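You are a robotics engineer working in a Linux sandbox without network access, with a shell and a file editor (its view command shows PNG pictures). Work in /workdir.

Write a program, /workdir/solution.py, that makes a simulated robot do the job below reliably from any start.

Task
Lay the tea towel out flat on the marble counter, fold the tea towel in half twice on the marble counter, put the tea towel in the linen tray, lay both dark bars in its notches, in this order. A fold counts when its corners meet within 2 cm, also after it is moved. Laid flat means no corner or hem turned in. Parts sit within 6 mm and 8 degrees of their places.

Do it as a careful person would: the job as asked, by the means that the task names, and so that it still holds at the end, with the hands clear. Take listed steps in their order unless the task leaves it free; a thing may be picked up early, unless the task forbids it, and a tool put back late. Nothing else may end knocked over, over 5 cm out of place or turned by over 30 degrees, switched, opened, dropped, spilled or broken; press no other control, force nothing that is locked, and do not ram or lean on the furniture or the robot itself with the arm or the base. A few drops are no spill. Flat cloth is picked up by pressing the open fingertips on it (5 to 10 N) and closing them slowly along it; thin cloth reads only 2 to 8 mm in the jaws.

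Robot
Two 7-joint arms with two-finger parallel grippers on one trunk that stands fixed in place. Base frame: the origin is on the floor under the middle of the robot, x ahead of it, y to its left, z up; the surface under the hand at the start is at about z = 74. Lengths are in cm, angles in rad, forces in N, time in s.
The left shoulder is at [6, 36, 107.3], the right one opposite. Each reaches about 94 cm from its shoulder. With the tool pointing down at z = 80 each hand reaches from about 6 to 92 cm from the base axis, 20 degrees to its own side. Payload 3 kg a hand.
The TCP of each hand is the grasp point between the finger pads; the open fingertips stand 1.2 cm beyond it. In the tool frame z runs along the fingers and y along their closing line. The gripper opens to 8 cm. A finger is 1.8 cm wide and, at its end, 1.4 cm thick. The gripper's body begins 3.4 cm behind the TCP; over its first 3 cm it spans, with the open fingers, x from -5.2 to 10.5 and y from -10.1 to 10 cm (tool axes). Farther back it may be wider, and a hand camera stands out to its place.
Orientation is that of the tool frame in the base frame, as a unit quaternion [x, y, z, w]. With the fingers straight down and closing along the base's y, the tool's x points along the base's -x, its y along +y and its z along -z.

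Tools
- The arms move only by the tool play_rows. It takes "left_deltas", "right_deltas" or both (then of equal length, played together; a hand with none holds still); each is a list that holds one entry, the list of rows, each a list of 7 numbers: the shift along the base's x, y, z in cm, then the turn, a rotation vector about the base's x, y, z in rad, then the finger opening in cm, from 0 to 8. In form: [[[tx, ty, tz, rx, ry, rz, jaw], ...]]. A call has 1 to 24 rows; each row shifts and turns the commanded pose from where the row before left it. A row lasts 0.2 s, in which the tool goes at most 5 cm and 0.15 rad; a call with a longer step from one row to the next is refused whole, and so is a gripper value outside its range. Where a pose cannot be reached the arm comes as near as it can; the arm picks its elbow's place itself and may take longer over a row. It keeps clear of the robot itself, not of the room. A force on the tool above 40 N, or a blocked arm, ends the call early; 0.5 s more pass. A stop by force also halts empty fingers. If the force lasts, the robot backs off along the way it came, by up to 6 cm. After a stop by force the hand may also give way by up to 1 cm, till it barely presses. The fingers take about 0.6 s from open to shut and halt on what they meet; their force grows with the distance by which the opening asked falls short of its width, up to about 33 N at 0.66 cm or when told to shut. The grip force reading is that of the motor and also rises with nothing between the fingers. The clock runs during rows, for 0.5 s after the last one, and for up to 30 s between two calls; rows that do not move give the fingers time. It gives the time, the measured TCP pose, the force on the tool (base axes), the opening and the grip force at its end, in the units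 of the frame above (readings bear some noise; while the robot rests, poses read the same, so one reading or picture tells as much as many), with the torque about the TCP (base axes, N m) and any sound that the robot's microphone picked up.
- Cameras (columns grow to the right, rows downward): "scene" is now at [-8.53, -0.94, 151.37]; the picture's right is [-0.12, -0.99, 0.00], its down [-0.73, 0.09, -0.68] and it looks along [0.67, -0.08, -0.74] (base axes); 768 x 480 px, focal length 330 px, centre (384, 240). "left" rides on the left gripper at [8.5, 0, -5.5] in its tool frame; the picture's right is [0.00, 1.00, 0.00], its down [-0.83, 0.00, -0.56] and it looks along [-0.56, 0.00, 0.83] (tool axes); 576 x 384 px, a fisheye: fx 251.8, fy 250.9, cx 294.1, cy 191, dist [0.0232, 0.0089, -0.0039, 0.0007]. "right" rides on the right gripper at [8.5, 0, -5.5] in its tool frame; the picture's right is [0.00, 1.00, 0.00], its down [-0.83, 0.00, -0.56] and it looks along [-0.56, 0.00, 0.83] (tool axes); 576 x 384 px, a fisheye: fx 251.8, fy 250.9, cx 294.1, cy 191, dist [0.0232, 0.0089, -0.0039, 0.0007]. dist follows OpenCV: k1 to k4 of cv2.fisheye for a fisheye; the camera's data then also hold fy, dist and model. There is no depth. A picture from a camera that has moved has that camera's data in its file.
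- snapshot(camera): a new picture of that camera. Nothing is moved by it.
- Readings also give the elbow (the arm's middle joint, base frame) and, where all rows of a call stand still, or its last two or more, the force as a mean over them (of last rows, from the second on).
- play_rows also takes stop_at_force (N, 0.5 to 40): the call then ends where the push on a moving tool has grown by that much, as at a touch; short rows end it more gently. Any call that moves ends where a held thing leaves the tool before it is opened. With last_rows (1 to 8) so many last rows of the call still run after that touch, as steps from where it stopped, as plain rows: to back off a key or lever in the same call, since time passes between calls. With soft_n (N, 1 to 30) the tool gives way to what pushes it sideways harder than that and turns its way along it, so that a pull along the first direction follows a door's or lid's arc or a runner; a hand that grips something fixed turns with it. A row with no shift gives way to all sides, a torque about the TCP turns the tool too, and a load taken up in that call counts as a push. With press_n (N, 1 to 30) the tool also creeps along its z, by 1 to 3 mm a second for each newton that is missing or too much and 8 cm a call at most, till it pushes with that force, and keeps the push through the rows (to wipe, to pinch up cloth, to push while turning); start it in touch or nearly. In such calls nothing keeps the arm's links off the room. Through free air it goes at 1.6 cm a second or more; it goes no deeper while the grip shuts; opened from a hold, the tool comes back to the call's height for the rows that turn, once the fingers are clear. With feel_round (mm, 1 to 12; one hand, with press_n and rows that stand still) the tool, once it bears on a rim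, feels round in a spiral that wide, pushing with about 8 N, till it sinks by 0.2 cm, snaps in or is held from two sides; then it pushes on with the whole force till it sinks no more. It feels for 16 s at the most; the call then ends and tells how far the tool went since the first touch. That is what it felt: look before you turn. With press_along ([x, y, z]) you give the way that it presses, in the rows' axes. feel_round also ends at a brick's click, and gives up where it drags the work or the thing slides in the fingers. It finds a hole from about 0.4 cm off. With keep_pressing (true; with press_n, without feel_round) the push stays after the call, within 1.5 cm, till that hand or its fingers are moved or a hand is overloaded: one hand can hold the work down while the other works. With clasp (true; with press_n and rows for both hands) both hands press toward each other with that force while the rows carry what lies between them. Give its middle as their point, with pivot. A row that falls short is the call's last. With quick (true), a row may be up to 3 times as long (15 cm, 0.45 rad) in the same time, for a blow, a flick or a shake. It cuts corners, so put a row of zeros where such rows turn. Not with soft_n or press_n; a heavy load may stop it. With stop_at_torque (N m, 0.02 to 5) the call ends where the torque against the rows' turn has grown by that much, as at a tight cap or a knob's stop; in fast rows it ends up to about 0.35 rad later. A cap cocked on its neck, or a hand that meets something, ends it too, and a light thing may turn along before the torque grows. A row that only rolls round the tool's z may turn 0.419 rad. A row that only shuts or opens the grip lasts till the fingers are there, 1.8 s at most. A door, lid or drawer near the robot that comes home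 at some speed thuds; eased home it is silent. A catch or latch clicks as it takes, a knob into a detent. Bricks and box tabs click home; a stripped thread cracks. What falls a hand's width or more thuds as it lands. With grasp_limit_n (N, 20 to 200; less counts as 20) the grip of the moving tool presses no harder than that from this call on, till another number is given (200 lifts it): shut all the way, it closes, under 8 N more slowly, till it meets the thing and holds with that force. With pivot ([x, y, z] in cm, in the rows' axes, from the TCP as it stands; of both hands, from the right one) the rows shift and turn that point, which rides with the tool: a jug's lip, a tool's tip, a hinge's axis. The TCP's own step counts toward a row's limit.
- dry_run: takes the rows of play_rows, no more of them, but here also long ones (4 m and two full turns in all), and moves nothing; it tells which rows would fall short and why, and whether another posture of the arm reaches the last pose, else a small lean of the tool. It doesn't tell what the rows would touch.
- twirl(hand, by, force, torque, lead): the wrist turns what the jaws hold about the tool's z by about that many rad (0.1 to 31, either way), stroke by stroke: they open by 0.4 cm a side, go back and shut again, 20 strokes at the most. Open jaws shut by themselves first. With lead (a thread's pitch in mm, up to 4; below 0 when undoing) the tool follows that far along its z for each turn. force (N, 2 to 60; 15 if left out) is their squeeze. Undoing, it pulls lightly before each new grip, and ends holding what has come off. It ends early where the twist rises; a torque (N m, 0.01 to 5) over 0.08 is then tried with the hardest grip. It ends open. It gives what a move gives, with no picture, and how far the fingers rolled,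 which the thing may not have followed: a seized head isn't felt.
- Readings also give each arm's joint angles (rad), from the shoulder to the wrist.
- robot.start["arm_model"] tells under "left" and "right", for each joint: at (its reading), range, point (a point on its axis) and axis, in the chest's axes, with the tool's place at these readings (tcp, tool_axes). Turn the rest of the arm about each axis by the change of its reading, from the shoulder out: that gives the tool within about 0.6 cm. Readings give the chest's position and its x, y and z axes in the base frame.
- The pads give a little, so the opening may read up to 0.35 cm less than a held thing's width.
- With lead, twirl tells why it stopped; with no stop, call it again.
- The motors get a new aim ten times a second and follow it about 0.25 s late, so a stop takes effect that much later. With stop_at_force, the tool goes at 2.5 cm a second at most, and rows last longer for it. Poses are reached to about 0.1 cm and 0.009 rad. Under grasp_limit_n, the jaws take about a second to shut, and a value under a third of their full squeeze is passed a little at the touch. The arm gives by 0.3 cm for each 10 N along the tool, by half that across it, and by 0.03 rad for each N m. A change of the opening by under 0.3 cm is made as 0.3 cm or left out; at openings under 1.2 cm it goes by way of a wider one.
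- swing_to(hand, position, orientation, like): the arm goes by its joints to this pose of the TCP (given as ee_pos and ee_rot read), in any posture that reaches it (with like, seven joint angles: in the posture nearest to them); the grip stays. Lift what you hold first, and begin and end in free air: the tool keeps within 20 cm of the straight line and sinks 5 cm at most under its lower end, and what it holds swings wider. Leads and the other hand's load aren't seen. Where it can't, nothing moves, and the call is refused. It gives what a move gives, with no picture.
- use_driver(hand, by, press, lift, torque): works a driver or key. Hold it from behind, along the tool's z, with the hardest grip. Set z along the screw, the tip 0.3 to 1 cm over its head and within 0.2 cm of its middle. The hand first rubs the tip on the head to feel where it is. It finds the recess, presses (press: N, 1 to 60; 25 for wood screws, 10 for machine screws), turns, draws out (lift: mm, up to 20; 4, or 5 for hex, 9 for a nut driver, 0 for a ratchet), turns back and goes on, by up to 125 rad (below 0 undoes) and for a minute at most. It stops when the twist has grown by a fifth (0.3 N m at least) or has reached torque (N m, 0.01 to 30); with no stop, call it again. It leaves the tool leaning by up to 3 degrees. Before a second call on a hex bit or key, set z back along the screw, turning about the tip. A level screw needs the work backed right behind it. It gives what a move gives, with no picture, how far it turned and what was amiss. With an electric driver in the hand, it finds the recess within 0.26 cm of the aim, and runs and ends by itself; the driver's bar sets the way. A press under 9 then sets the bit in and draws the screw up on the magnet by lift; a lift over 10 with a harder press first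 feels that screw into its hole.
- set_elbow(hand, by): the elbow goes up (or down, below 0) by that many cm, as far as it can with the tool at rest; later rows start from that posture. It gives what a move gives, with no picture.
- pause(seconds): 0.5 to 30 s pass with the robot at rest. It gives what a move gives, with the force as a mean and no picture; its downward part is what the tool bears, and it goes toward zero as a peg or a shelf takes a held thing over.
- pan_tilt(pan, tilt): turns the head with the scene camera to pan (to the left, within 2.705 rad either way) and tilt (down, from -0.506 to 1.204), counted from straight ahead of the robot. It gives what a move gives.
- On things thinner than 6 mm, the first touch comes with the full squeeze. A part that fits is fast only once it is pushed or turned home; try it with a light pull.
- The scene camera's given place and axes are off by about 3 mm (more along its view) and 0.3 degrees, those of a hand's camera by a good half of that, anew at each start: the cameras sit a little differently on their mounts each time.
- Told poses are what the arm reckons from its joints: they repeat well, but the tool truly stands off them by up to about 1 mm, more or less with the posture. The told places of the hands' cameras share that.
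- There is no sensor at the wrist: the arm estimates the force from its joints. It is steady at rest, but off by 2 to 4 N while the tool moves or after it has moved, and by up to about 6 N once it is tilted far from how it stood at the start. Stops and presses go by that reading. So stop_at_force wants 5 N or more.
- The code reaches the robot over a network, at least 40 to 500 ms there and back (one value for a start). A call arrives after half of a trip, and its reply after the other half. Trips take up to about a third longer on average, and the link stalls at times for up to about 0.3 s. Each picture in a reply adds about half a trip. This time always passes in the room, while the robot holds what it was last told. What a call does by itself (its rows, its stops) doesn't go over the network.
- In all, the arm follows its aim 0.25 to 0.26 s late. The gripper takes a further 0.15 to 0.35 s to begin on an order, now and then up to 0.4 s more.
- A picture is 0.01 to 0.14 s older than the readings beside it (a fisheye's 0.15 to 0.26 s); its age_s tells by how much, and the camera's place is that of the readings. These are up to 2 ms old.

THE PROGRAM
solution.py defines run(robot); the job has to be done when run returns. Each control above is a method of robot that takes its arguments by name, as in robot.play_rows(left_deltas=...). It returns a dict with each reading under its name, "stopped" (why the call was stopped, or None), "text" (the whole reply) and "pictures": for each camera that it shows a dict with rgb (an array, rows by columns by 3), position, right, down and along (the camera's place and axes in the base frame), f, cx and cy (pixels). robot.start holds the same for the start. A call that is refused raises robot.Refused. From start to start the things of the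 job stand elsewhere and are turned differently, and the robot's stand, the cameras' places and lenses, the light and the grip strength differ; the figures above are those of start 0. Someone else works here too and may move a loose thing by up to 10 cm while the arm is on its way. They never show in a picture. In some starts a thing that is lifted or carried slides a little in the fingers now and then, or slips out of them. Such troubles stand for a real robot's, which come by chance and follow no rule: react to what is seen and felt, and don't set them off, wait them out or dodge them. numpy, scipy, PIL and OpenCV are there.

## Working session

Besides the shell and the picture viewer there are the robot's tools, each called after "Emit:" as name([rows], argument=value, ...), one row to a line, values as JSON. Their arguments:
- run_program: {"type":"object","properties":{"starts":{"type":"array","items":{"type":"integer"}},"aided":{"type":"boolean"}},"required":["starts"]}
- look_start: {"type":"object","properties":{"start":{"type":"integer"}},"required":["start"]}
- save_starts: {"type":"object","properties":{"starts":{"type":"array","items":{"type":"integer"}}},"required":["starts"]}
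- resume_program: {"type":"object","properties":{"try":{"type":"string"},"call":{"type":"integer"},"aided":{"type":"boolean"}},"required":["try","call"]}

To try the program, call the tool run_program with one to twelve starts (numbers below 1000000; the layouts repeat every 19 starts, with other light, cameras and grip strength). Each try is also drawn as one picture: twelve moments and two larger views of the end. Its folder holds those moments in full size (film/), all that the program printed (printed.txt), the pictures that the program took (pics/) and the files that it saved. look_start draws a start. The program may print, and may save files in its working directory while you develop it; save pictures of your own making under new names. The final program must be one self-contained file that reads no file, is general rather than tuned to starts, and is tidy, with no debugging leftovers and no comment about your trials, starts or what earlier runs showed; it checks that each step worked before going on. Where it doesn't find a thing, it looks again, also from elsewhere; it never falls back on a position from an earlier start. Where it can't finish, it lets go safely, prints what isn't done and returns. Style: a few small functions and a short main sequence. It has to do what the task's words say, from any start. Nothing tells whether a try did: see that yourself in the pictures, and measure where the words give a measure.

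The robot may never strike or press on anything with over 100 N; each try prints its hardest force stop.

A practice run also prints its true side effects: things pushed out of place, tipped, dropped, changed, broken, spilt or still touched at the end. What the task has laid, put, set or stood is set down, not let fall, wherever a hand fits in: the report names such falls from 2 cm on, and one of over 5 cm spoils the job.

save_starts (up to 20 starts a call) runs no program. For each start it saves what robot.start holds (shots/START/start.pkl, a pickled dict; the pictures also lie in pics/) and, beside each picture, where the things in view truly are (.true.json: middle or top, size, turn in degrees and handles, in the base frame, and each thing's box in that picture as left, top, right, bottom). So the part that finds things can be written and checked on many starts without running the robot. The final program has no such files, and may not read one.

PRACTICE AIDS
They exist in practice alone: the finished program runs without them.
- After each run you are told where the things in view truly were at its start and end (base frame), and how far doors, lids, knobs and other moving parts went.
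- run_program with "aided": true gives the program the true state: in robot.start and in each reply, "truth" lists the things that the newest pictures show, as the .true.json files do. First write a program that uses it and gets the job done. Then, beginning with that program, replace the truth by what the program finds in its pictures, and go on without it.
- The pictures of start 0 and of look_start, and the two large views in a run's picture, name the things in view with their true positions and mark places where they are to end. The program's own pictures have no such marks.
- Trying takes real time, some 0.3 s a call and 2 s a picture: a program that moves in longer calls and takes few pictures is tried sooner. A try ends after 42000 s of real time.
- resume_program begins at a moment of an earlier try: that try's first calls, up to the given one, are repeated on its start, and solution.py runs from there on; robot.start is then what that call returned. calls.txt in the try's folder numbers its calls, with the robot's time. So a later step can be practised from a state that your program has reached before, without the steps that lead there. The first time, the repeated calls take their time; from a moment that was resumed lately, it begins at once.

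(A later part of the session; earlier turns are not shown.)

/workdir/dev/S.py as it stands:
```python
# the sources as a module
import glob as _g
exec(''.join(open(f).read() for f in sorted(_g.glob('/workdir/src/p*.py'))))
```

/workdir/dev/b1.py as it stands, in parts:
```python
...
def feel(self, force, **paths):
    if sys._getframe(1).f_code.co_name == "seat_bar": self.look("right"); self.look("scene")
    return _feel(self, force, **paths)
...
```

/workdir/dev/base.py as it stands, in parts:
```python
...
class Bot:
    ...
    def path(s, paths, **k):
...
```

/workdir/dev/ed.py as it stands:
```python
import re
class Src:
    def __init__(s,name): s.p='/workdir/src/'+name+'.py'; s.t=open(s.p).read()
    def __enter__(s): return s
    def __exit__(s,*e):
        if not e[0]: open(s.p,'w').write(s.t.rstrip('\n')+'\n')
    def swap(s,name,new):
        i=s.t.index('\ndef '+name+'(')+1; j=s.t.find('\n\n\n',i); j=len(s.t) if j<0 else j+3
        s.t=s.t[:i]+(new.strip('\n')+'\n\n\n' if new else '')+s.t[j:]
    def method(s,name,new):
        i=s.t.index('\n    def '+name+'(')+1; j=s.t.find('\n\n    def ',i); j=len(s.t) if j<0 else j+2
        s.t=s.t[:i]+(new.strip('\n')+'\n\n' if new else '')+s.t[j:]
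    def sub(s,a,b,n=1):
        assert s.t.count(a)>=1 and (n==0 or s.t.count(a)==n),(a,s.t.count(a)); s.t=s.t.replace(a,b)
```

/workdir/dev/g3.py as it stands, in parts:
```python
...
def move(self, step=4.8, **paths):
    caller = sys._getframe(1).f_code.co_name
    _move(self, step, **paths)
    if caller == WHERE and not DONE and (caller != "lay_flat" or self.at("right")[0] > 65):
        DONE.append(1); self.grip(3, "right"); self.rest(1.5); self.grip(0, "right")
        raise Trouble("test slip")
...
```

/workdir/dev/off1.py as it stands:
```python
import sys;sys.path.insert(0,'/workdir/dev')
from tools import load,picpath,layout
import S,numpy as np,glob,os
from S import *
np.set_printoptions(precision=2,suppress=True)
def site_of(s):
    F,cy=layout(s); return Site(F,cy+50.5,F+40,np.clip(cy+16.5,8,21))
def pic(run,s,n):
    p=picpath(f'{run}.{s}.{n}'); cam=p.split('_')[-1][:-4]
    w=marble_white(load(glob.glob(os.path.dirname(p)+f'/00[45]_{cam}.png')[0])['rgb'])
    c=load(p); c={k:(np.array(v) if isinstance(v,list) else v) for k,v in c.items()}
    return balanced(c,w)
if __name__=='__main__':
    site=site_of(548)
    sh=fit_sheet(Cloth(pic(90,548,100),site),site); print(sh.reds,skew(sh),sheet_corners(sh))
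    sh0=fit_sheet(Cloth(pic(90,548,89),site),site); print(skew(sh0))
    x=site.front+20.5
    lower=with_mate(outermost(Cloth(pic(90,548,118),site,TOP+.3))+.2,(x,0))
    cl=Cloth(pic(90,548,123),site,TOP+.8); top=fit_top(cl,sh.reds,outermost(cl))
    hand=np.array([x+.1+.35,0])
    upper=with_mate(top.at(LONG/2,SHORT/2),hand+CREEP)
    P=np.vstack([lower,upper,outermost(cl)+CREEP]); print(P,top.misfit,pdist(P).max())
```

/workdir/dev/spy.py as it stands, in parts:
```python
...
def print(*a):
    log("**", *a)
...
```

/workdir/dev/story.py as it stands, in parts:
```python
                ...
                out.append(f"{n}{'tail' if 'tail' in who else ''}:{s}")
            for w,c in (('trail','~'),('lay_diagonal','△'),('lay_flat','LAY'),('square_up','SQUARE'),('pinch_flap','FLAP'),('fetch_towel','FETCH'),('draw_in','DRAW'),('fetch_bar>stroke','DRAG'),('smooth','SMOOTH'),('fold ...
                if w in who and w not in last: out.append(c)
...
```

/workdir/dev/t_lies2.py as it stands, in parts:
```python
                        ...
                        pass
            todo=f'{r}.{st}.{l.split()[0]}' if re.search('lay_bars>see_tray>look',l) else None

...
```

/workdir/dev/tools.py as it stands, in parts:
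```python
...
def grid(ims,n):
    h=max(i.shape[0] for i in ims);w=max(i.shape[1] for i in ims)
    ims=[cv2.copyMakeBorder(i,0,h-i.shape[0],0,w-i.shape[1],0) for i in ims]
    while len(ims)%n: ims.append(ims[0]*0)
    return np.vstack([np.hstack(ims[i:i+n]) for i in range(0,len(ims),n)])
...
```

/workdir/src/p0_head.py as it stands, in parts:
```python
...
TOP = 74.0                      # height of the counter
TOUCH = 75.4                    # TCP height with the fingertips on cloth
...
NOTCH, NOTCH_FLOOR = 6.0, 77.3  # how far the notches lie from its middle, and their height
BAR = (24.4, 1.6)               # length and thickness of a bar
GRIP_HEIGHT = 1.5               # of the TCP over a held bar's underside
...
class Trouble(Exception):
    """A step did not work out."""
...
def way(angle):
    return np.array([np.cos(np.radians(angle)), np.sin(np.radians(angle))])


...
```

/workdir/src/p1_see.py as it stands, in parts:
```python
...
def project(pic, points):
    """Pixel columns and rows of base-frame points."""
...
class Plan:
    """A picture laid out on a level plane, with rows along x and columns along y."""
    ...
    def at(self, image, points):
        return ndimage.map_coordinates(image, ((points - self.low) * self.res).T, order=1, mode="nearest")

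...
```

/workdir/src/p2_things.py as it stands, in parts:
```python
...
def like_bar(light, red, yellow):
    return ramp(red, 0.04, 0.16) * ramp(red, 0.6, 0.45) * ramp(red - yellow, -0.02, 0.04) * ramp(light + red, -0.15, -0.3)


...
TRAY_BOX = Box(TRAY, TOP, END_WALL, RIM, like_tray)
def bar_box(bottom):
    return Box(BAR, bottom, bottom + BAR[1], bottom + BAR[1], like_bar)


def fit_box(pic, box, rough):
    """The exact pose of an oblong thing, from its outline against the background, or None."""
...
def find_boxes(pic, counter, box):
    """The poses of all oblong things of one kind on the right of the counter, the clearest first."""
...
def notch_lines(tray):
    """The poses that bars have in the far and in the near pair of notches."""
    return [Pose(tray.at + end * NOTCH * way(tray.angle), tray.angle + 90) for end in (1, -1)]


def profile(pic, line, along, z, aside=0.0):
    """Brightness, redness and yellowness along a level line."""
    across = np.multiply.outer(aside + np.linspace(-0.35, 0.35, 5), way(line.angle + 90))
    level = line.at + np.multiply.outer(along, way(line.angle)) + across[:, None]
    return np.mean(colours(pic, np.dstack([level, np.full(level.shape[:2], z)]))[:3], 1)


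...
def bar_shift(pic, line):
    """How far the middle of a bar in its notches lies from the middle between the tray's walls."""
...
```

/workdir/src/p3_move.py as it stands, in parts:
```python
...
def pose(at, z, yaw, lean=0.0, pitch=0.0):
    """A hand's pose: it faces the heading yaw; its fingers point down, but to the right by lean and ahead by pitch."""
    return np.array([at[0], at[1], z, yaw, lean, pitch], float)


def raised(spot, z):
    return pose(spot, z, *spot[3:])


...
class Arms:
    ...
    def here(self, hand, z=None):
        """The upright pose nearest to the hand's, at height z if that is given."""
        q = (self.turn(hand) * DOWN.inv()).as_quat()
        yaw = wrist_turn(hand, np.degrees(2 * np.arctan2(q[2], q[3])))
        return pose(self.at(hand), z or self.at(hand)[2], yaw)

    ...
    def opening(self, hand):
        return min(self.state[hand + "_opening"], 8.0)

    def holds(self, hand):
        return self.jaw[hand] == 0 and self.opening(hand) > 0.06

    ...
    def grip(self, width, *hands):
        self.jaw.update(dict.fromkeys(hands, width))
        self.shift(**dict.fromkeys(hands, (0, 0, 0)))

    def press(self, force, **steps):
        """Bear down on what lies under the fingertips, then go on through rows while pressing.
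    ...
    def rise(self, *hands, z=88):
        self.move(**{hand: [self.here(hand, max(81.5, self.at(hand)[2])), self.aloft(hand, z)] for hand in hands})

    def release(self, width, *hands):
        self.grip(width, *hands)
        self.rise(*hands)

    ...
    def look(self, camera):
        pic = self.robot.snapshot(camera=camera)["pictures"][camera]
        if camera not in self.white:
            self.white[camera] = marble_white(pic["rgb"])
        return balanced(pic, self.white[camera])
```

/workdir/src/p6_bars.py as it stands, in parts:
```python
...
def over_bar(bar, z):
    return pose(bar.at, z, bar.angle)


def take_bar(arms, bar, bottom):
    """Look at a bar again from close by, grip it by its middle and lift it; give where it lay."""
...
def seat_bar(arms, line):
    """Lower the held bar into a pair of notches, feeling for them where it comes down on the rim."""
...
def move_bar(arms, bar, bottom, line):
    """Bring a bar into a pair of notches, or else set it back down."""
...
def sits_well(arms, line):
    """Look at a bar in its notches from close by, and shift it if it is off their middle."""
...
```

```bash
cd /workdir && for d in runs/091_*; do mkdir -p keep/$(basename $d); cp -r $d/pics keep/$(basename $d)/; done; for s in 559 549; do echo == $s; sed 's/ J[lr]\[[^]]*\]//g; s/lay_bars>//; s/fetch_bar>//; s/move_bar>//' runs/091_start$s/log.txt | grep -v "look\|^      [TY]" | sed -n '8,200p' | cut -c1-150; done
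```

```text
== 559
   fit_box [43.82,-40.59,85.58]
15 [22] take_bar>move R[43.7,-40.7,79.4] F[-1,0,0] o3.11
16 [24] take_bar>feel>feel R[43.8,-40.6,75.5] F[1,0,1] o3.11
17 [25] take_bar>grip>shift R[43.8,-40.6,75.5] F[0,0,0] o1.55
      B [43.8,-40.4,74.8,-94.0,0.0] [50.0,-38.5,74.8,-91.0,0.0]
18 [27] take_bar>move R[43.8,-40.6,81.4] F[0,0,-1] o1.55
      B [43.8,-40.4,80.8,-95.0,0.0] [50.0,-38.5,74.8,-91.0,0.0]
19 [29] seat_bar>move R[67.9,-41.9,81.4] F[0,0,1] o0.0 STOP stopped in row 10 (right hand): the held thing left the tool; the comm
      B [59.9,-41.3,79.4,-92.0,0.0] [50.0,-38.5,74.8,-91.0,0.0]
** Laying a bar again: stopped in row 10 (right hand): the held thing left the tool
20 [31] release>grip>shift R[68.0,-41.9,81.4] F[-1,0,0] o3.09
21 [33] release>rise>move R[68.0,-41.9,88.0] F[0,0,1] o3.09
22 [36] see_tray>move R[51.7,-39.4,106.0] F[1,0,0] o7.99
   find_boxes (28.0, 22.8) 74.0 [68.42,-42.26,0.24]
   find_boxes (24.4, 1.6) 74.0 [62.08,-40.04,87.87] [49.89,-38.71,89.17]
   find_boxes (24.4, 1.6) 77.3 [60.16,-41.42,88.64] [49.28,-39.98,89.55]
24 [40] take_bar>move R[60.2,-41.4,81.6] F[0,0,1] o3.07
25 [43] take_bar>feel>feel R[60.2,-41.5,78.4] F[-1,-1,1] o3.07
26 [44] take_bar>grip>shift R[60.2,-41.5,78.4] F[0,-1,0] o1.6
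      B [60.1,-41.3,79.4,-91.0,0.0] [50.0,-38.5,74.8,-91.0,0.0]
27 [46] take_bar>move R[60.1,-41.3,84.5] F[0,-1,0] o1.6
      B [60.1,-41.1,85.5,-91.0,1.0] [50.0,-38.5,74.8,-91.0,0.0]
28 [48] seat_bar>move R[74.5,-42.3,81.3] F[-1,-1,0] o1.6
      B [74.5,-42.2,82.3,-90.0,0.0] [50.0,-38.5,74.8,-91.0,0.0]
31 [52] seat_bar>feel>feel R[74.4,-42.2,78.1] F[3,0,2] o1.6
      B [74.4,-42.0,79.0,-90.0,0.0] [50.0,-38.5,74.8,-91.0,0.0]
** Laying a bar again: the bar does not find the notches
32 [54] move R[60.1,-41.4,81.9] F[0,0,0] o1.6
      B [60.1,-41.3,82.9,-91.0,1.0] [50.0,-38.5,74.8,-91.0,0.0]
33 [57] feel>feel R[60.2,-41.4,78.4] F[-1,1,1] o1.6 STOP stopped in row 8 (right hand): the force on the tool changed by as muc
      B [60.2,-41.2,79.4,-91.0,0.0] [50.0,-38.5,74.8,-91.0,0.0]
34 [58] release>grip>shift R[60.2,-41.4,78.4] F[-1,0,0] o3.09
      B [60.2,-41.2,79.4,-92.0,0.0] [50.0,-38.5,74.8,-91.0,0.0]
35 [59] release>rise>move R[60.1,-41.4,88.0] F[1,0,0] o3.09
36 [62] see_tray>move R[51.8,-39.6,106.0] F[0,-1,0] o7.99
   find_boxes (28.0, 22.8) 74.0 [68.44,-42.25,0.16]
   find_boxes (24.4, 1.6) 74.0 [62.33,-40.01,88.65] [49.93,-38.69,89.07]
   find_boxes (24.4, 1.6) 77.3 [60.45,-41.36,89.52] [49.33,-40.03,89.57]
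38 [67] take_bar>move R[60.5,-41.4,81.6] F[0,0,0] o3.12
39 [69] take_bar>feel>feel R[60.5,-41.3,78.5] F[1,0,0] o3.12
40 [70] take_bar>grip>shift R[60.4,-41.3,78.4] F[0,0,0] o1.6
      B [60.4,-41.2,79.4,-91.0,0.0] [50.0,-38.5,74.8,-91.0,0.0]
41 [72] take_bar>move R[60.4,-41.4,84.5] F[0,0,0] o1.6
      B [60.4,-41.4,85.5,-91.0,0.0] [50.0,-38.5,74.8,-91.0,0.0]
42 [74] seat_bar>move R[74.4,-42.3,81.3] F[0,-1,0] o1.6
      B [74.4,-42.2,82.3,-90.0,1.0] [50.0,-38.5,74.8,-91.0,0.0]
45 [77] seat_bar>feel>feel R[74.4,-42.3,78.0] F[0,0,1] o1.6
      B [74.4,-42.2,78.9,-90.0,0.0] [50.0,-38.5,74.8,-91.0,0.0]
** Laying a bar again: the bar does not find the notches
46 [79] move R[65.0,-41.6,82.1] F[0,-2,1] o0.0 STOP stopped in row 6 (right hand): the held thing left the tool; the comma
      B [72.4,-42.1,79.4,-89.0,0.0] [50.0,-38.5,74.8,-91.0,0.0]
47 [81] release>grip>shift R[65.1,-41.6,82.1] F[0,0,1] o3.09
48 [82] release>rise>move R[65.0,-41.6,88.0] F[1,0,-1] o3.09
49 [86] see_tray>move R[51.9,-39.4,106.0] F[0,-2,-1] o7.99
   find_boxes (28.0, 22.8) 74.0 [68.37,-42.31,0.27]
   find_boxes (24.4, 1.6) 74.0 [49.91,-38.75,88.98] [75.81,-43.91,91.77]
   find_boxes (24.4, 1.6) 77.3 [49.3,-40.05,89.55] [72.83,-42.03,91.08]
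51 [91] take_bar>move R[72.7,-42.1,81.6] F[1,0,1] o3.09
52 [93] take_bar>feel>feel R[72.9,-42.0,78.5] F[1,-1,1] o3.09
53 [94] take_bar>grip>shift R[72.9,-42.1,78.5] F[0,0,1] o1.6
      B [72.9,-42.0,79.4,-89.0,0.0] [50.0,-38.5,74.8,-91.0,0.0]
54 [96] take_bar>move R[72.8,-42.0,84.5] F[0,-1,0] o1.6
      B [72.8,-42.0,85.4,-89.0,1.0] [50.0,-38.5,74.8,-91.0,0.0]
55 [98] seat_bar>move R[74.4,-42.3,81.3] F[0,-2,1] o1.6
      B [74.4,-42.3,82.2,-89.0,0.0] [50.0,-38.5,74.8,-91.0,0.0]
58 [101] seat_bar>feel>feel R[74.4,-42.2,78.1] F[2,1,1] o1.6
      B [74.4,-42.2,79.0,-90.0,0.0] [50.0,-38.5,74.8,-91.0,0.0]
** Laying a bar again: the bar does not find the notches
59 [102] move R[72.8,-42.0,82.0] F[0,-2,0] o1.6
      B [72.8,-42.0,82.9,-89.0,0.0] [50.0,-38.5,74.8,-91.0,0.0]
60 [104] feel>feel R[72.9,-42.1,78.5] F[0,-1,1] o1.6 STOP stopped in row 8 (right hand): the force on the tool changed by as muc
      B [72.9,-42.1,79.4,-89.0,0.0] [50.0,-38.5,74.8,-91.0,0.0]
61 [106] release>grip>shift R[72.9,-42.1,78.5] F[0,-1,1] o3.09
62 [107] release>rise>move R[72.8,-42.1,88.0] F[1,0,1] o3.09
63 [110] see_tray>move R[51.7,-39.5,106.0] F[2,-2,-1] o7.99
   find_boxes (28.0, 22.8) 74.0 [68.43,-42.22,0.29]
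   find_boxes (24.4, 1.6) 74.0 [49.95,-38.75,89.07] [76.43,-43.92,92.3]
65 [113] take_bar>move R[54.0,-38.9,88.0] F[0,-1,1] o3.11
   fit_box [49.96,-38.76,89.08]
67 [117] take_bar>move R[49.9,-38.6,79.6] F[0,0,0] o3.11
68 [119] take_bar>feel>feel R[50.0,-38.7,75.4] F[0,0,1] o3.11
69 [121] take_bar>grip>shift R[50.0,-38.7,75.5] F[0,-1,0] o1.55
70 [123] take_bar>move R[50.0,-38.8,81.5] F[-1,0,0] o1.55
      B [72.9,-42.1,79.4,-89.0,0.0] [49.9,-38.6,80.8,-91.0,0.0]
71 [125] seat_bar>move R[62.4,-42.2,81.2] F[-1,0,1] o1.55
      B [72.9,-42.1,79.4,-89.0,0.0] [62.4,-42.0,80.6,-90.0,1.0]
74 [128] seat_bar>feel>feel R[62.5,-42.3,78.6] F[0,-1,0] o1.55 STOP stopped in row 7 (right hand): the force on the tool changed by as muc
      B [72.9,-42.1,79.4,-89.0,0.0] [62.5,-42.0,78.0,-90.0,0.0]
75 [130] release>grip>shift R[62.5,-42.3,78.6] F[0,-1,0] o3.15
76 [131] release>rise>move R[62.4,-42.2,88.0] F[0,-1,0] o3.15
77 [134] see_tray>move R[51.7,-31.4,105.9] F[1,0,-1] o7.99
   find_boxes (28.0, 22.8) 74.0 [68.41,-42.18,0.35]
79 [137] <genexpr>>sits_well>move R[77.4,-42.2,89.9] F[0,0,-1] o7.99
   bar_shift 1.4
81 [141] <genexpr>>sits_well>take_bar>move R[74.4,-41.3,81.9] F[-1,-1,0] o3.09
82 [142] <genexpr>>sits_well>take_bar>feel>feel R[74.4,-41.3,81.4] F[-1,1,2] o3.09 STOP stopped in row 4 (right hand): the force on the tool changed b
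** Laying a bar again: something is in the fingers' way
83 [143] <genexpr>>sits_well>release>grip>shift R[74.5,-41.3,81.4] F[-1,1,2] o3.09
84 [145] <genexpr>>sits_well>release>rise>move R[74.4,-41.2,87.9] F[0,0,0] o3.09
85 [148] see_tray>move R[51.8,-47.5,106.1] F[1,0,0] o7.97
   find_boxes (28.0, 22.8) 74.0 [68.29,-42.23,0.13]
87 [151] <genexpr>>sits_well>move R[77.3,-42.2,90.0] F[0,0,0] o7.97
   bar_shift -1.88
89 [155] <genexpr>>sits_well>take_bar>move R[74.3,-43.4,81.7] F[-1,1,0] o3.07
90 [156] <genexpr>>sits_well>take_bar>feel>feel R[74.4,-43.4,81.4] F[-1,0,2] o3.07 STOP stopped in row 3 (right hand): the force on the tool changed b
** Laying a bar again: something is in the fingers' way
91 [158] <genexpr>>sits_well>release>grip>shift R[74.3,-43.4,81.4] F[-1,1,4] o3.07
92 [160] <genexpr>>sits_well>release>rise>move R[74.3,-43.4,87.8] F[-1,-1,-1] o3.07
** le "solution.py", line 1451, in run     try: (globals().get("trial") or _run)(Spy(robot))          ~~~~~~~~~~~~~~~~~~~~~~~~~~~~~~~~^^^^^^^^^^^^   F
== 549
   fit_box [44.72,-40.96,85.46]
15 [20] take_bar>move R[44.7,-41.0,79.5] F[-1,-1,2] o3.15
16 [23] take_bar>feel>feel R[44.7,-41.1,75.6] F[-1,0,1] o3.15
17 [24] take_bar>grip>shift R[44.7,-41.1,75.6] F[-1,0,1] o1.52
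      B [44.8,-40.8,74.8,-95.0,0.0] [50.9,-41.0,74.8,92.0,0.0]
18 [25] take_bar>move R[44.6,-40.9,81.4] F[-1,0,-1] o1.52
      B [44.7,-40.6,80.6,-95.0,0.0] [50.9,-41.0,74.8,92.0,0.0]
19 [28] seat_bar>move R[74.4,-42.2,81.3] F[-1,-2,0] o1.52
      B [74.3,-41.9,80.5,-90.0,0.0] [50.9,-41.0,74.8,92.0,0.0]
22 [31] seat_bar>feel>feel R[74.2,-42.3,78.8] F[-1,0,3] o1.52 STOP stopped in row 7 (right hand): the force on the tool changed by as muc
      B [74.2,-42.0,78.0,-90.0,0.0] [50.9,-41.0,74.8,92.0,0.0]
23 [32] release>grip>shift R[74.2,-42.3,78.8] F[1,-1,1] o3.12
24 [34] release>rise>move R[74.2,-42.2,88.0] F[-2,0,0] o3.12
25 [38] see_tray>move R[51.2,-39.8,105.9] F[-2,0,0] o7.98
   find_boxes (28.0, 22.8) 74.0 [67.98,-42.22,0.22]
   find_boxes (24.4, 1.6) 74.0 [50.51,-41.25,92.37]
27 [39] stroke>grip>shift R[51.2,-39.8,106.0] F[0,-1,1] o7.98
28 [41] stroke>move R[50.5,-41.2,88.0] F[-1,0,1] o7.98
29 [42] stroke>touch_down>move R[50.5,-41.2,80.5] F[0,1,0] o7.98
30 [44] stroke>touch_down>feel>feel R[50.5,-41.2,77.8] F[-1,0,1] o7.98
31 [50] stroke>press R[50.6,-29.5,76.8] F[-2,-2,6] o7.96
      B [74.2,-42.0,78.0,-90.0,0.0] [51.0,-31.5,74.8,92.0,0.0]
32 [53] stroke>press R[50.6,-22.4,76.8] F[-2,-3,6] o7.96
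      B [74.2,-42.0,78.0,-90.0,0.0] [51.0,-24.5,74.8,92.0,0.0]
33 [54] stroke>rise>move R[50.6,-22.4,87.8] F[-1,0,0] o7.98
34 [56] see_tray>move R[51.2,-39.8,106.1] F[-1,0,1] o7.98
   find_boxes (28.0, 22.8) 74.0 [67.91,-42.35,-0.06]
   find_boxes (24.4, 1.6) 74.0 [50.55,-25.12,92.72] [75.98,-43.13,91.37]
36 [58] take_bar>move R[54.6,-24.9,88.0] F[-1,-1,1] o3.12
   fit_box [50.67,-24.67,92.58]
38 [62] take_bar>move R[50.7,-24.7,79.5] F[-1,-1,0] o3.12
39 [64] take_bar>feel>feel R[50.7,-24.7,75.5] F[-1,0,1] o3.12
40 [66] take_bar>grip>shift R[50.6,-24.7,75.5] F[-1,-2,0] o1.54
      B [74.2,-42.0,78.0,-90.0,0.0] [50.6,-24.6,74.8,93.0,0.0]
41 [67] take_bar>move R[50.6,-24.7,81.5] F[-1,-2,0] o1.54
      B [74.2,-42.0,78.0,-90.0,0.0] [50.6,-24.6,80.8,93.0,0.0]
42 [69] seat_bar>move R[62.0,-42.3,81.3] F[-2,-1,0] o1.54
      B [74.2,-42.0,78.0,-90.0,0.0] [61.9,-42.2,80.6,90.0,0.0]
45 [72] seat_bar>feel>feel R[62.0,-42.4,79.9] F[-1,0,2] o1.54 STOP stopped in row 6 (right hand): the force on the tool changed by as muc
      B [74.1,-42.0,78.0,-90.0,0.0] [62.0,-42.2,79.2,90.0,0.0]
46 [75] seat_bar>press R[61.9,-42.4,79.4] F[1,0,1] o1.54
      B [73.9,-42.0,78.0,-90.0,0.0] [61.9,-42.2,78.7,90.0,0.0]
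47 [76] seat_bar>move R[62.2,-42.3,81.3] F[-2,-1,-1] o1.54
      B [73.9,-42.0,78.0,-90.0,0.0] [62.2,-42.2,80.6,90.0,0.0]
50 [78] seat_bar>feel>feel R[62.2,-42.3,79.9] F[-1,-1,1] o1.54 STOP stopped in row 5 (right hand): the force on the tool changed by as muc
      B [73.9,-42.0,78.0,-90.0,0.0] [62.2,-42.2,79.2,90.0,0.0]
51 [81] seat_bar>press R[62.2,-42.3,79.5] F[-2,0,0] o1.54
      B [74.1,-42.0,78.0,-90.0,0.0] [62.2,-42.2,78.8,90.0,0.0]
52 [82] seat_bar>move R[61.6,-42.3,81.3] F[-2,0,0] o1.54
      B [74.1,-42.0,78.0,-90.0,0.0] [61.6,-42.2,80.6,90.0,1.0]
55 [84] seat_bar>feel>feel R[61.6,-42.3,80.1] F[-2,0,0] o1.54 STOP stopped in row 4 (right hand): the force on the tool changed by as muc
      B [74.1,-42.0,78.0,-90.0,0.0] [61.6,-42.2,79.4,90.0,0.0]
56 [87] seat_bar>press R[61.6,-42.3,80.1] F[-2,1,4] o1.54
57 [89] seat_bar>move R[62.5,-42.3,81.1] F[-3,-1,0] o1.54
      B [74.1,-42.0,78.0,-90.0,0.0] [62.5,-42.2,80.4,90.0,0.0]
60 [91] seat_bar>feel>feel R[62.6,-42.3,80.1] F[-2,0,0] o1.54 STOP stopped in row 5 (right hand): the force on the tool changed by as muc
      B [74.1,-42.0,78.0,-90.0,0.0] [62.6,-42.2,79.4,90.0,0.0]
61 [94] seat_bar>press R[62.5,-42.3,80.0] F[-3,0,5] o1.54
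      B [74.1,-42.0,78.0,-90.0,0.0] [62.5,-42.2,79.3,91.0,1.0]
62 [95] seat_bar>move R[61.2,-42.4,81.1] F[0,-1,0] o1.54
      B [74.1,-42.0,78.0,-90.0,0.0] [61.2,-42.3,80.4,91.0,0.0]
65 [97] seat_bar>feel>feel R[61.3,-42.3,80.0] F[-1,0,3] o1.54 STOP stopped in row 5 (right hand): the force on the tool changed by as muc
      B [74.1,-42.0,78.0,-90.0,0.0] [61.3,-42.2,79.4,90.0,0.0]
66 [100] seat_bar>press R[61.3,-42.3,80.0] F[-2,1,5] o1.54
      B [74.1,-42.0,78.0,-90.0,0.0] [61.3,-42.2,79.4,89.0,0.0]
67 [102] seat_bar>move R[61.9,-42.4,81.2] F[-2,-1,-1] o1.54
      B [74.1,-42.0,78.0,-90.0,0.0] [61.9,-42.3,80.5,90.0,1.0]
70 [104] seat_bar>feel>feel R[62.0,-42.3,79.2] F[2,0,0] o1.54 STOP stopped in row 7 (right hand): the force on the tool changed by as muc
      B [74.0,-42.0,78.0,-90.0,0.0] [62.0,-42.1,78.6,90.0,1.0]
71 [107] seat_bar>press R[61.9,-42.3,78.6] F[-2,-1,3] o1.54
      B [73.9,-42.0,78.0,-90.0,0.0] [61.9,-42.2,78.0,90.0,0.0]
72 [108] release>grip>shift R[61.9,-42.3,78.5] F[-1,0,0] o3.14
73 [110] release>rise>move R[61.9,-42.3,88.0] F[0,0,-1] o3.14
74 [113] see_tray>move R[51.3,-39.8,106.0] F[-2,0,0] o8.0
   find_boxes (28.0, 22.8) 74.0 [67.59,-42.2,0.11]
76 [115] <genexpr>>sits_well>move R[76.6,-42.2,90.0] F[-2,-1,1] o8.0
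   bar_shift 0.08
78 [117] <genexpr>>sits_well>move R[64.5,-42.2,90.0] F[-1,0,0] o8.0
   bar_shift -0.15
```

```bash
cd /workdir && for s in 541 543 545 547 553 555 557 561 563 565; do echo == $s; sed 's/ J[lr]\[[^]]*\]//g; s/lay_bars>//; s/fetch_bar>//; s/move_bar>//; s/stopped in row//; s/(right hand): the//' runs/091_start$s/log.txt | grep -v "look\|^      [TY]" | grep -A1 "seat_bar\|^\*\*\|bar_shift" | grep -v "^--\|release\|find_b\|sits_well>move" | cut -c1-92 | awk '/^      B/{printf "%s", substr($0,7); next}{printf "\n%s", $0}' | cut -c1-170; done
```

```text
== 541

19 [26] seat_bar>move R[69.5,-37.4,81.2] F[0,0,1] o1.54B [69.5,-37.2,80.5,-90.0,0.0] [45.3,-44.2,74.8,-96.0,0.0]
22 [29] seat_bar>feel>feel R[69.6,-37.4,78.7] F[0,0,4] o1.54 STOP  7  force on the tool chanB [69.6,-37.2,78.0,-90.0,0.0] [45.3,-44.2,74.8,-96.0,0.0]
33 [48] seat_bar>move R[57.5,-37.1,81.3] F[0,0,1] o1.54B [69.6,-37.2,78.0,-90.0,0.0] [57.5,-36.8,80.6,-89.0,0.0]
36 [51] seat_bar>feel>feel R[57.6,-37.2,78.7] F[0,0,1] o1.54 STOP  7  force on the tool chanB [69.6,-37.2,78.0,-90.0,0.0] [57.5,-36.9,78.0,-89.0,0.0]
   bar_shift -0.13
   bar_shift 0.05
== 543

19 [31] seat_bar>move R[74.2,-52.0,81.3] F[0,0,0] o1.54B [74.2,-51.9,80.6,90.0,0.0] [49.6,-50.7,74.8,-90.0,0.0]
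22 [34] seat_bar>feel>feel R[74.3,-52.0,79.8] F[2,0,-2] o1.54 STOP  6  force on the tool chaB [74.3,-51.9,79.1,91.0,2.0] [49.6,-50.7,74.8,-90.0,0.0]
23 [37] seat_bar>press R[74.2,-52.0,78.7] F[1,0,2] o1.54B [74.2,-51.9,78.0,90.0,0.0] [49.6,-50.7,74.8,-90.0,0.0]
34 [57] seat_bar>move R[61.9,-52.1,81.3] F[0,1,-1] o1.54B [74.2,-51.9,78.0,90.0,0.0] [61.9,-52.1,80.6,-90.0,0.0]
37 [60] seat_bar>feel>feel R[62.0,-52.1,80.0] F[2,1,-2] o1.54 STOP  5  force on the tool chaB [74.1,-51.9,78.0,90.0,0.0] [62.0,-52.2,79.3,-89.0,1.0]
38 [63] seat_bar>press R[61.9,-52.1,79.0] F[4,0,1] o1.54B [73.9,-51.9,78.0,90.0,0.0] [61.9,-52.2,78.3,-90.0,2.0]
   bar_shift 0.1
   bar_shift -0.15
== 545

19 [31] seat_bar>move R[84.6,-37.0,81.3] F[-1,1,1] o1.52B [84.6,-36.9,80.5,-90.0,0.0] [60.0,-37.9,74.8,-91.0,0.0]
22 [34] seat_bar>feel>feel R[84.6,-37.1,78.7] F[0,1,2] o1.52 STOP  7  force on the tool chanB [84.6,-37.0,78.0,-90.0,1.0] [60.0,-37.9,74.8,-91.0,0.0]
33 [55] seat_bar>move R[72.6,-37.1,81.4] F[-1,1,0] o1.52B [84.6,-37.0,78.0,-90.0,0.0] [72.6,-37.0,80.6,-90.0,0.0]
36 [59] seat_bar>feel>feel R[72.6,-37.0,78.7] F[-1,1,2] o1.52 STOP  7  force on the tool chaB [84.6,-37.0,78.0,-90.0,0.0] [72.5,-37.0,78.0,-90.0,0.0]
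   bar_shift 0.05
   bar_shift 0.0
== 547

19 [26] seat_bar>move R[82.8,-31.3,81.5] F[2,0,-1] o0.0 STOP  12  held thing left the tool; B [76.3,-28.7,77.9,-87.0,11.0] [61.2,-32.0,74.8,-91.0,0.0]
** Laying a bar again:  12  held thing left the tool
28 [43] seat_bar>move R[84.6,-32.0,81.3] F[1,0,0] o1.56B [84.6,-32.7,80.8,-90.0,11.0] [61.2,-32.0,74.8,-91.0,0.0]
31 [46] seat_bar>feel>feel R[84.6,-32.0,78.4] F[1,1,2] o1.52 STOP  7  force on the tool chanB [84.6,-32.7,78.0,-90.0,1.0] [61.2,-32.0,74.8,-91.0,0.0]
51 [83] seat_bar>move R[72.5,-32.2,81.3] F[0,0,-1] o1.52B [84.6,-32.7,78.0,-90.0,0.0] [72.5,-32.1,80.5,-90.0,1.0]
54 [85] seat_bar>feel>feel R[72.6,-32.1,78.8] F[0,1,-1] o1.52 STOP  7  force on the tool chaB [84.6,-32.7,78.0,-90.0,0.0] [72.6,-32.0,78.0,-90.0,0.0]
   bar_shift -0.63
61 [97] <genexpr>>sits_well>take_bar>move R[84.8,-32.7,81.9] F[1,0,0] o3.12
65 [103] <genexpr>>sits_well>seat_bar>move R[84.6,-31.9,81.3] F[2,0,0] o1.52B [84.6,-32.0,80.5,-90.0,1.0] [72.6,-32.0,78.0,-90.0,0.0]
68 [106] <genexpr>>sits_well>seat_bar>feel>feel R[84.6,-32.0,78.8] F[2,1,1] o1.52 STOP  7  fB [84.6,-32.1,78.0,-90.0,0.0] [72.6,-32.0,78.0,-90.0,0.0]
   bar_shift -0.1
   bar_shift 0.03
== 553

** Laying a bar again:  3  held thing left the tool
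** Laying a bar again: something is in the fingers' way
37 [58] seat_bar>move R[74.3,-41.8,81.3] F[1,-2,-1] o1.52B [74.3,-42.0,80.3,-90.0,0.0] [50.4,-37.3,74.8,-91.0,0.0]
40 [61] seat_bar>feel>feel R[74.4,-41.8,79.0] F[3,0,0] o1.52 STOP  7  force on the tool chanB [74.3,-42.0,78.0,-90.0,0.0] [50.4,-37.3,74.8,-91.0,0.0]
51 [80] seat_bar>move R[62.3,-41.9,81.4] F[2,-1,0] o1.55B [74.3,-42.0,78.0,-90.0,0.0] [62.3,-42.1,80.6,-90.0,1.0]
54 [83] seat_bar>feel>feel R[62.3,-41.8,78.8] F[3,0,2] o1.55 STOP  7  force on the tool chanB [74.3,-42.0,78.0,-90.0,0.0] [62.3,-42.0,78.0,-90.0,0.0]
   bar_shift 0.05
   bar_shift -0.03
== 555

19 [33] seat_bar>move R[64.2,-42.2,81.6] F[2,-1,-1] o0.0 STOP  8  held thing left the tool; B [57.9,-42.4,79.4,-91.0,0.0] [51.3,-41.4,74.8,-88.0,0.0]
** Laying a bar again:  8  held thing left the tool
28 [53] seat_bar>move R[74.5,-42.0,81.4] F[1,0,0] o0.0 STOP  9  held thing left the tool; thB [74.5,-42.4,78.0,-90.0,0.0] [51.3,-41.4,74.8,-88.0,0.0]
** Laying a bar again:  9  held thing left the tool
48 [98] seat_bar>move R[62.4,-42.0,81.3] F[2,0,0] o1.53B [74.5,-42.4,78.0,-90.0,0.0] [62.5,-41.9,80.6,-90.0,1.0]
51 [102] seat_bar>feel>feel R[62.5,-42.0,78.7] F[2,0,-1] o1.53 STOP  7  force on the tool chB [74.5,-42.4,78.0,-90.0,0.0] [62.5,-41.9,78.0,-90.0,0.0]
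   bar_shift -0.35
   bar_shift 0.13
== 557

** Laying a bar again: something is in the fingers' way
27 [40] seat_bar>move R[74.6,-51.7,81.3] F[0,-2,0] o1.56B [74.6,-51.9,80.6,-90.0,0.0] [49.7,-51.8,74.8,-95.0,0.0]
30 [42] seat_bar>feel>feel R[74.6,-51.8,78.7] F[0,0,1] o1.56 STOP  7  force on the tool chanB [74.6,-52.0,78.0,-90.0,0.0] [49.7,-51.8,74.8,-95.0,0.0]
41 [60] seat_bar>move R[62.6,-51.8,81.2] F[1,0,1] o1.56B [74.6,-52.0,78.0,-90.0,0.0] [62.6,-52.0,80.5,-90.0,1.0]
44 [62] seat_bar>feel>feel R[62.6,-51.9,79.8] F[0,1,0] o1.56 STOP  6  force on the tool chanB [74.6,-52.0,78.0,-90.0,0.0] [62.7,-52.1,79.1,-90.0,0.0]
45 [65] seat_bar>press R[62.6,-51.9,79.0] F[1,0,0] o1.56B [74.7,-52.0,78.0,-90.0,0.0] [62.7,-52.1,78.3,-90.0,0.0]
   bar_shift 0.03
   bar_shift -0.05
== 561

19 [29] seat_bar>move R[79.4,-37.0,81.2] F[0,2,-2] o1.52B [79.4,-37.0,80.4,-90.0,0.0] [55.3,-25.4,74.8,82.0,0.0]
22 [32] seat_bar>feel>feel R[79.3,-37.0,78.9] F[1,2,-1] o1.52 STOP  7  force on the tool chaB [79.4,-37.0,78.0,-90.0,0.0] [55.3,-25.4,74.8,82.0,0.0]
33 [51] seat_bar>move R[67.1,-37.0,81.3] F[0,2,-2] o1.52B [79.4,-37.0,78.0,-90.0,0.0] [67.2,-36.9,80.6,90.0,1.0]
36 [54] seat_bar>feel>feel R[67.3,-37.1,78.8] F[0,3,1] o1.52 STOP  7  force on the tool chanB [79.4,-37.0,78.0,-90.0,0.0] [67.4,-37.0,78.0,90.0,0.0]
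   bar_shift 0.0
   bar_shift -0.03
== 563

19 [25] seat_bar>move R[74.6,-36.8,81.3] F[1,2,0] o1.55B [74.6,-37.0,80.7,-90.0,1.0] [51.1,-37.2,74.8,-95.0,0.0]
22 [28] seat_bar>feel>feel R[74.5,-36.8,78.6] F[1,1,2] o1.55 STOP  7  force on the tool chanB [74.5,-37.0,78.0,-90.0,0.0] [51.1,-37.2,74.8,-95.0,0.0]
51 [81] seat_bar>move R[62.3,-37.0,81.3] F[0,0,0] o1.55B [74.5,-37.0,78.0,-90.0,0.0] [62.3,-37.2,80.6,-90.0,0.0]
54 [83] seat_bar>feel>feel R[62.4,-36.9,78.6] F[1,1,2] o1.55 STOP  7  force on the tool chanB [74.5,-37.0,78.0,-90.0,0.0] [62.4,-37.1,78.0,-90.0,0.0]
   bar_shift 0.13
   bar_shift -0.1
== 565

19 [25] seat_bar>move R[79.4,-32.2,81.2] F[0,-1,0] o1.54B [79.4,-31.9,80.5,-89.0,0.0] [54.5,-30.7,74.8,-90.0,0.0]
22 [27] seat_bar>feel>feel R[79.3,-32.3,78.7] F[0,0,0] o1.54 STOP  7  force on the tool chanB [79.4,-32.0,78.0,-90.0,0.0] [54.5,-30.7,74.8,-90.0,0.0]
33 [46] seat_bar>move R[67.1,-32.2,81.3] F[0,-1,0] o1.54B [79.3,-32.0,78.0,-90.0,0.0] [67.2,-32.0,80.6,-90.0,1.0]
36 [49] seat_bar>feel>feel R[67.1,-32.4,78.7] F[0,-1,1] o1.54 STOP  7  force on the tool chaB [79.2,-32.0,78.0,-90.0,0.0] [67.2,-32.3,78.0,-90.0,0.0]
   bar_shift 0.0
   bar_shift -0.25
```

```bash
cd /workdir && cp -r src old/src_090 && python - <<'E'
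import sys
sys.path.insert(0,'dev')
from ed import Src
with Src('p6_bars') as s:
    s.swap('take_bar','''def take_bar(arms, bar, bottom):
    """Grip a bar by its middle and lift it, after another look from close by if it lies on the counter."""
    arms.jaw["right"] = 3.1
    if bottom == TOP:
        arms.move(right=[pose(bar.at + 4 * way(bar.angle - 90), 88, bar.angle - 90)])
        bar = fit_box(arms.look("right"), bar_box(bottom), bar)
        if not bar:
            raise Trouble("the bar is no longer where it was")
    spot = over_bar(bar, bottom + GRIP_HEIGHT)
    arms.move(right=[raised(spot, 86), raised(spot, max(79.5, spot[2] + 3))])
    if arms.feel(10, right=[spot]) and arms.at("right")[2] > spot[2] + 0.6:
        raise Trouble("something is in the fingers' way")
    arms.grip(0, "right")
    if abs(arms.opening("right") - BAR[1]) > 0.4:
        raise Trouble("the grip missed the bar")
    arms.move(step=2.5, right=[raised(spot, spot[2] + 6)])
''')
    s.sub('''            arms.press(5, right=wiggle)
        if arms.at("right")[2] < seated + 0.35:''','''            arms.press(7, right=wiggle)
        if arms.at("right")[2] < seated + 0.8:''')
    s.swap('move_bar','''def move_bar(arms, bar, bottom, line):
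    """Bring a bar into a pair of notches, or else set it down on what lies under it."""
    try:
        take_bar(arms, bar, bottom)
        seat_bar(arms, line)
    except Trouble as trouble:
        print("Laying a bar again:", trouble)
        if arms.holds("right"):
            arms.feel(10, right=[arms.here("right", TOUCH)])
    arms.release(3.1, "right")


def underside(arms, bar):
    """Touch the top of a bar that lies on the tray, and give the height of its underside."""
    arms.jaw["right"] = 0
    arms.move(right=[over_bar(bar, 88), over_bar(bar, 83)])
    touched = arms.feel(8, right=[over_bar(bar, TOUCH + 2)])
    bottom = arms.at("right")[2] - TOUCH + TOP - BAR[1]
    arms.rise("right")
    if not touched:
        raise Trouble("no bar is felt where one shows")
    return bottom


def mend_bar(arms, site, pic, rough, bottom, line):
    """Bring a bar that lies awry on the tray, at a known height, into a pair of notches."""
    for bar in find_boxes(pic, site, bar_box(bottom)):
        if np.linalg.norm(bar.at - rough.at) < 4.5:
            return move_bar(arms, bar, bottom, line)
    raise Trouble("a bar does not show where it is felt")
''')
    s.sub("return move_bar(arms, bar, NOTCH_FLOOR - 0.3, line)","return mend_bar(arms, site, pic, bar, underside(arms, bar), line)")
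    s.sub("one that fell into the tray","one that fell on the tray")
    s.swap('sits_well','''def sits_well(arms, site, pic, line):
    """Feel whether a bar is down in its notches and look whether it is on their middle; lay it again if it is not."""
    bottom = underside(arms, line)
    if abs(bottom - NOTCH_FLOOR) > 0.4:
        mend_bar(arms, site, pic, line, bottom, line)
        return False
    arms.jaw["right"] = 8
    arms.move(right=[pose(line.at + 3 * way(line.angle - 90), 90, line.angle - 90)])
    shift = bar_shift(arms.look("right"), line)
    if abs(shift) > 0.45:
        move_bar(arms, line._replace(at=line.at + shift * way(line.angle)), NOTCH_FLOOR, line)
    return abs(shift) <= 0.45
''')
    s.sub("sits_well(arms, line) for","sits_well(arms, site, pic, line) for")
E
sed -n 1,200p src/p6_bars.py | sed -n 40,125p; grep -h "fingers' way" -B8 runs/091_start55[37]/log.txt | sed 's/ J[lr]\[[^]]*\]//g' | cut -c1-170
```

```text
        if arms.at("right")[2] < seated + 0.8:
            return
    raise Trouble("the bar does not find the notches")


def move_bar(arms, bar, bottom, line):
    """Bring a bar into a pair of notches, or else set it down on what lies under it."""
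    try:
        take_bar(arms, bar, bottom)
        seat_bar(arms, line)
    except Trouble as trouble:
        print("Laying a bar again:", trouble)
        if arms.holds("right"):
            arms.feel(10, right=[arms.here("right", TOUCH)])
    arms.release(3.1, "right")


def underside(arms, bar):
    """Touch the top of a bar that lies on the tray, and give the height of its underside."""
    arms.jaw["right"] = 0
    arms.move(right=[over_bar(bar, 88), over_bar(bar, 83)])
    touched = arms.feel(8, right=[over_bar(bar, TOUCH + 2)])
    bottom = arms.at("right")[2] - TOUCH + TOP - BAR[1]
    arms.rise("right")
    if not touched:
        raise Trouble("no bar is felt where one shows")
    return bottom


def mend_bar(arms, site, pic, rough, bottom, line):
    """Bring a bar that lies awry on the tray, at a known height, into a pair of notches."""
    for bar in find_boxes(pic, site, bar_box(bottom)):
        if np.linalg.norm(bar.at - rough.at) < 4.5:
            return move_bar(arms, bar, bottom, line)
    raise Trouble("a bar does not show where it is felt")


def fetch_bar(arms, site, pic, tray, line):
    """Bring a bar that lies in no notch toward the given ones: one that fell on the tray, or the nearest loose one."""
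    filled = [notches for notches in notch_lines(tray) if bar_lies_in(pic, notches)]
    loose = [bar for bar in find_boxes(pic, site, bar_box(TOP)) if outside(bar.at, tray, TRAY) > 0
             and all(abs((bar.at - notches.at) @ way(tray.angle)) > 5 for notches in filled)]
    for bar in find_boxes(pic, site, bar_box(NOTCH_FLOOR)) if len(filled + loose) < 2 else []:
        if outside(bar.at, tray, TRAY) < 0 and all(np.linalg.norm(bar.at - notches.at) > 3 for notches in filled):
            return mend_bar(arms, site, pic, bar, underside(arms, bar), line)
    if not loose:
        raise Trouble("a bar does not show")
    bar, *others = sorted(loose, key=lambda bar: bar.at[0])
    if outside(bar.at, tray, TRAY) < 3.9 or any(outside(bar.at, other, BAR) < 3 for other in others):
        return arms.stroke(5, 8, right=[pose(bar.at + (0, y), TOUCH + BAR[1], bar.angle - 90) for y in (0, 19)])
    return move_bar(arms, bar, TOP, line)


def sits_well(arms, site, pic, line):
    """Feel whether a bar is down in its notches and look whether it is on their middle; lay it again if it is not."""
    bottom = underside(arms, line)
    if abs(bottom - NOTCH_FLOOR) > 0.4:
        mend_bar(arms, site, pic, line, bottom, line)
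        return False
    arms.jaw["right"] = 8
    arms.move(right=[pose(line.at + 3 * way(line.angle - 90), 90, line.angle - 90)])
    shift = bar_shift(arms.look("right"), line)
    if abs(shift) > 0.45:
        move_bar(arms, line._replace(at=line.at + shift * way(line.angle)), NOTCH_FLOOR, line)
    return abs(shift) <= 0.45


def lay_bars(arms, site):
    """Lay a bar in each pair of notches, looking after each one."""
    for done in range(ROUNDS):
        tray, pic = see_tray(arms, site, done)
        empty = [line for line in notch_lines(tray) if not bar_lies_in(pic, line)]
        try:
            if empty:
                fetch_bar(arms, site, pic, tray, empty[0])
            elif all(sits_well(arms, site, pic, line) for line in notch_lines(tray)):
                return
        except Trouble as trouble:
            print("Looking at the bars again:", trouble)
    raise Trouble("the bars are not both in their notches")


def run(robot):
    arms = Arms(robot)
    try:
        site = survey(arms)
   find_boxes (24.4, 1.6) 74.0 [45.29,-31.92,85.05] [50.27,-37.37,89.27]
23 [32] lay_bars>fetch_bar>move_bar>take_bar>move R[49.3,-32.2,88.0] F[2,-2,-1] o3.16
24 [0] lay_bars>fetch_bar>move_bar>take_bar>look right
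   fit_box [45.37,-31.83,84.85]
25 [36] lay_bars>fetch_bar>move_bar>take_bar>move R[45.5,-31.9,79.4] F[1,-2,0] o3.16
      B [43.5,-39.7,74.8,-95.0,0.0] [50.4,-37.3,74.8,-91.0,0.0]
26 [38] lay_bars>fetch_bar>move_bar>take_bar>feel>feel R[45.4,-31.8,76.8] F[2,0,0] o3.16 STOP stopped in row 7 (right hand): the force on the tool changed by as muc
      B [43.0,-41.1,74.8,-95.0,0.0] [50.4,-37.3,74.8,-91.0,0.0]
** Laying a bar again: something is in the fingers' way
--
   find_boxes (24.4, 1.6) 74.0 [44.39,-48.97,92.87] [49.82,-51.67,85.35]
13 [16] lay_bars>fetch_bar>move_bar>take_bar>move R[48.3,-48.8,88.0] F[2,0,1] o3.12
14 [0] lay_bars>fetch_bar>move_bar>take_bar>look right
   fit_box [44.43,-49.11,92.82]
15 [19] lay_bars>fetch_bar>move_bar>take_bar>move R[44.5,-49.1,79.6] F[1,-1,1] o3.12
      B [45.8,-45.0,74.8,-87.0,0.0] [49.7,-51.8,74.8,-95.0,0.0]
16 [21] lay_bars>fetch_bar>move_bar>take_bar>feel>feel R[44.4,-49.1,76.8] F[2,0,1] o3.12 STOP stopped in row 8 (right hand): the force on the tool changed by as muc
      B [46.0,-44.4,74.8,-87.0,0.0] [49.7,-51.8,74.8,-95.0,0.0]
** Laying a bar again: something is in the fingers' way
```

```bash
cd /workdir && python - <<'E'
import sys
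sys.path.insert(0,'dev')
from ed import Src
with Src('p6_bars') as s:
    s.sub('''    arms.jaw["right"] = 0
    arms.move(right=[over_bar(bar, 88)''','''    arms.grip(0, "right")
    arms.move(right=[over_bar(bar, 88)''')
E
cat > dev/off2.py <<'E'
import sys;sys.path.insert(0,'/workdir/dev')
from off1 import *
for s in range(540,552):
    if s in (541,548): continue
    ns=sorted(int(os.path.basename(p).split('_')[0]) for p in glob.glob(f'keep/090_start{s}/pics/*_right.png'))
    p=pic(90,s,ns[-3]); site=site_of(s)
    tray=find_boxes(p,site,TRAY_BOX)[0]
    print(s,tray.at,[[ (np.round(b.at-tray.at,1).tolist(),round(b.angle)) for b in find_boxes(p,site,bar_box(z))] for z in (77.3,78.6)])
E
python dev/off2.py
```

```text
540 [ 68.36 -41.81] [[([-6.3, -0.2], 90), ([5.6, -0.1], 91)], [([-7.1, -0.7], 90), ([4.4, -0.5], 90)]]
542 [ 73.77 -37.56] [[([-6.2, -0.1], 90)], []]
543 [ 67.7  -52.01] [[([-6.4, 0.2], 90), ([5.5, -0.1], 90)], [([-7.1, -0.4], 91), ([4.3, -0.5], 91)]]
544 [ 69.09 -36.96] [[([-6.3, 0.0], 91)], [([-7.0, -0.6], 91)]]
545 [ 78.67 -37.08] [[([-6.1, -0.3], 90), ([5.8, 0.0], 90)], [([-6.9, -0.7], 90), ([4.6, -0.5], 90)]]
546 [ 73.1  -32.34] [[([-6.3, -0.2], 90), ([5.7, -0.1], 90)], [([-7.1, -0.7], 90)]]
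547 [ 78.58 -32.01] [[([-6.3, 0.4], 90), ([5.8, 0.0], 91)], [([-7.0, -0.5], 91), ([4.5, -0.4], 91)]]
549 [ 67.31 -42.32] [[([-6.1, 0.1], 90)], [([-6.8, -0.4], 91)]]
550 [ 73.22 -41.85] [[([-6.4, -0.2], 91), ([5.5, -0.4], 91)], [([-7.2, -0.2], 90), ([4.2, -0.4], 91)]]
551 [ 73.8  -47.25] [[([-6.2, -0.2], 90), ([5.6, 0.1], 91)], [([-7.0, -0.6], 91)]]
```

```bash
cd /workdir && cat > dev/off3.py <<'E'
import sys;sys.path.insert(0,'/workdir/dev')
from off1 import *
from tools import grid
ims=[]
for s in (542,544,549,550,540):
    ns=sorted(int(os.path.basename(p).split('_')[0]) for p in glob.glob(f'keep/090_start{s}/pics/*_right.png'))
    p=pic(90,s,ns[-3]); site=site_of(s)
    tray=find_boxes(p,site,TRAY_BOX)[0]
    pl=Plan(p,tray.at-(18,16),tray.at+(18,16),78.1,res=10)
    P=np.stack([pl.x,pl.y,pl.x*0+78.1],-1); u,v=project(p,P)
    rgb=cv2.remap(p['rgb'][...,::-1].copy(),u.astype('f'),v.astype('f'),1)
    lk=(like_bar(pl.light,pl.red,pl.yellow)*255).astype('u1')
    ims.append(np.vstack([rgb[::-1,::-1],cv2.cvtColor(lk[::-1,::-1].copy(),cv2.COLOR_GRAY2BGR)]))
    for line in notch_lines(tray): print(s,np.median(profile(p,line,np.arange(-7,7,.1),78.9,.3),1), np.median(profile(p,line,np.arange(-7,7,.1),78.9,1.3),1))
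cv2.imwrite('v/a.png',grid(ims,5))
E
python dev/off3.py
```

```text
542 [-1.1   0.38  0.29] [-1.23  0.42  0.35]
542 [-0.95  0.35  0.26] [-1.41  0.41  0.35]
544 [-0.96  0.38  0.29] [-1.18  0.45  0.37]
544 [-0.86  0.34  0.25] [-1.38  0.41  0.29]
549 [-1.06  0.38  0.3 ] [-1.26  0.42  0.35]
549 [-0.85  0.34  0.25] [-1.28  0.42  0.27]
550 [-0.87  0.34  0.25] [-0.94  0.38  0.29]
550 [-0.76  0.32  0.22] [-1.21  0.38  0.22]
540 [-0.89  0.38  0.28] [-1.01  0.4   0.3 ]
540 [-0.78  0.33  0.25] [-1.26  0.41  0.27]
```

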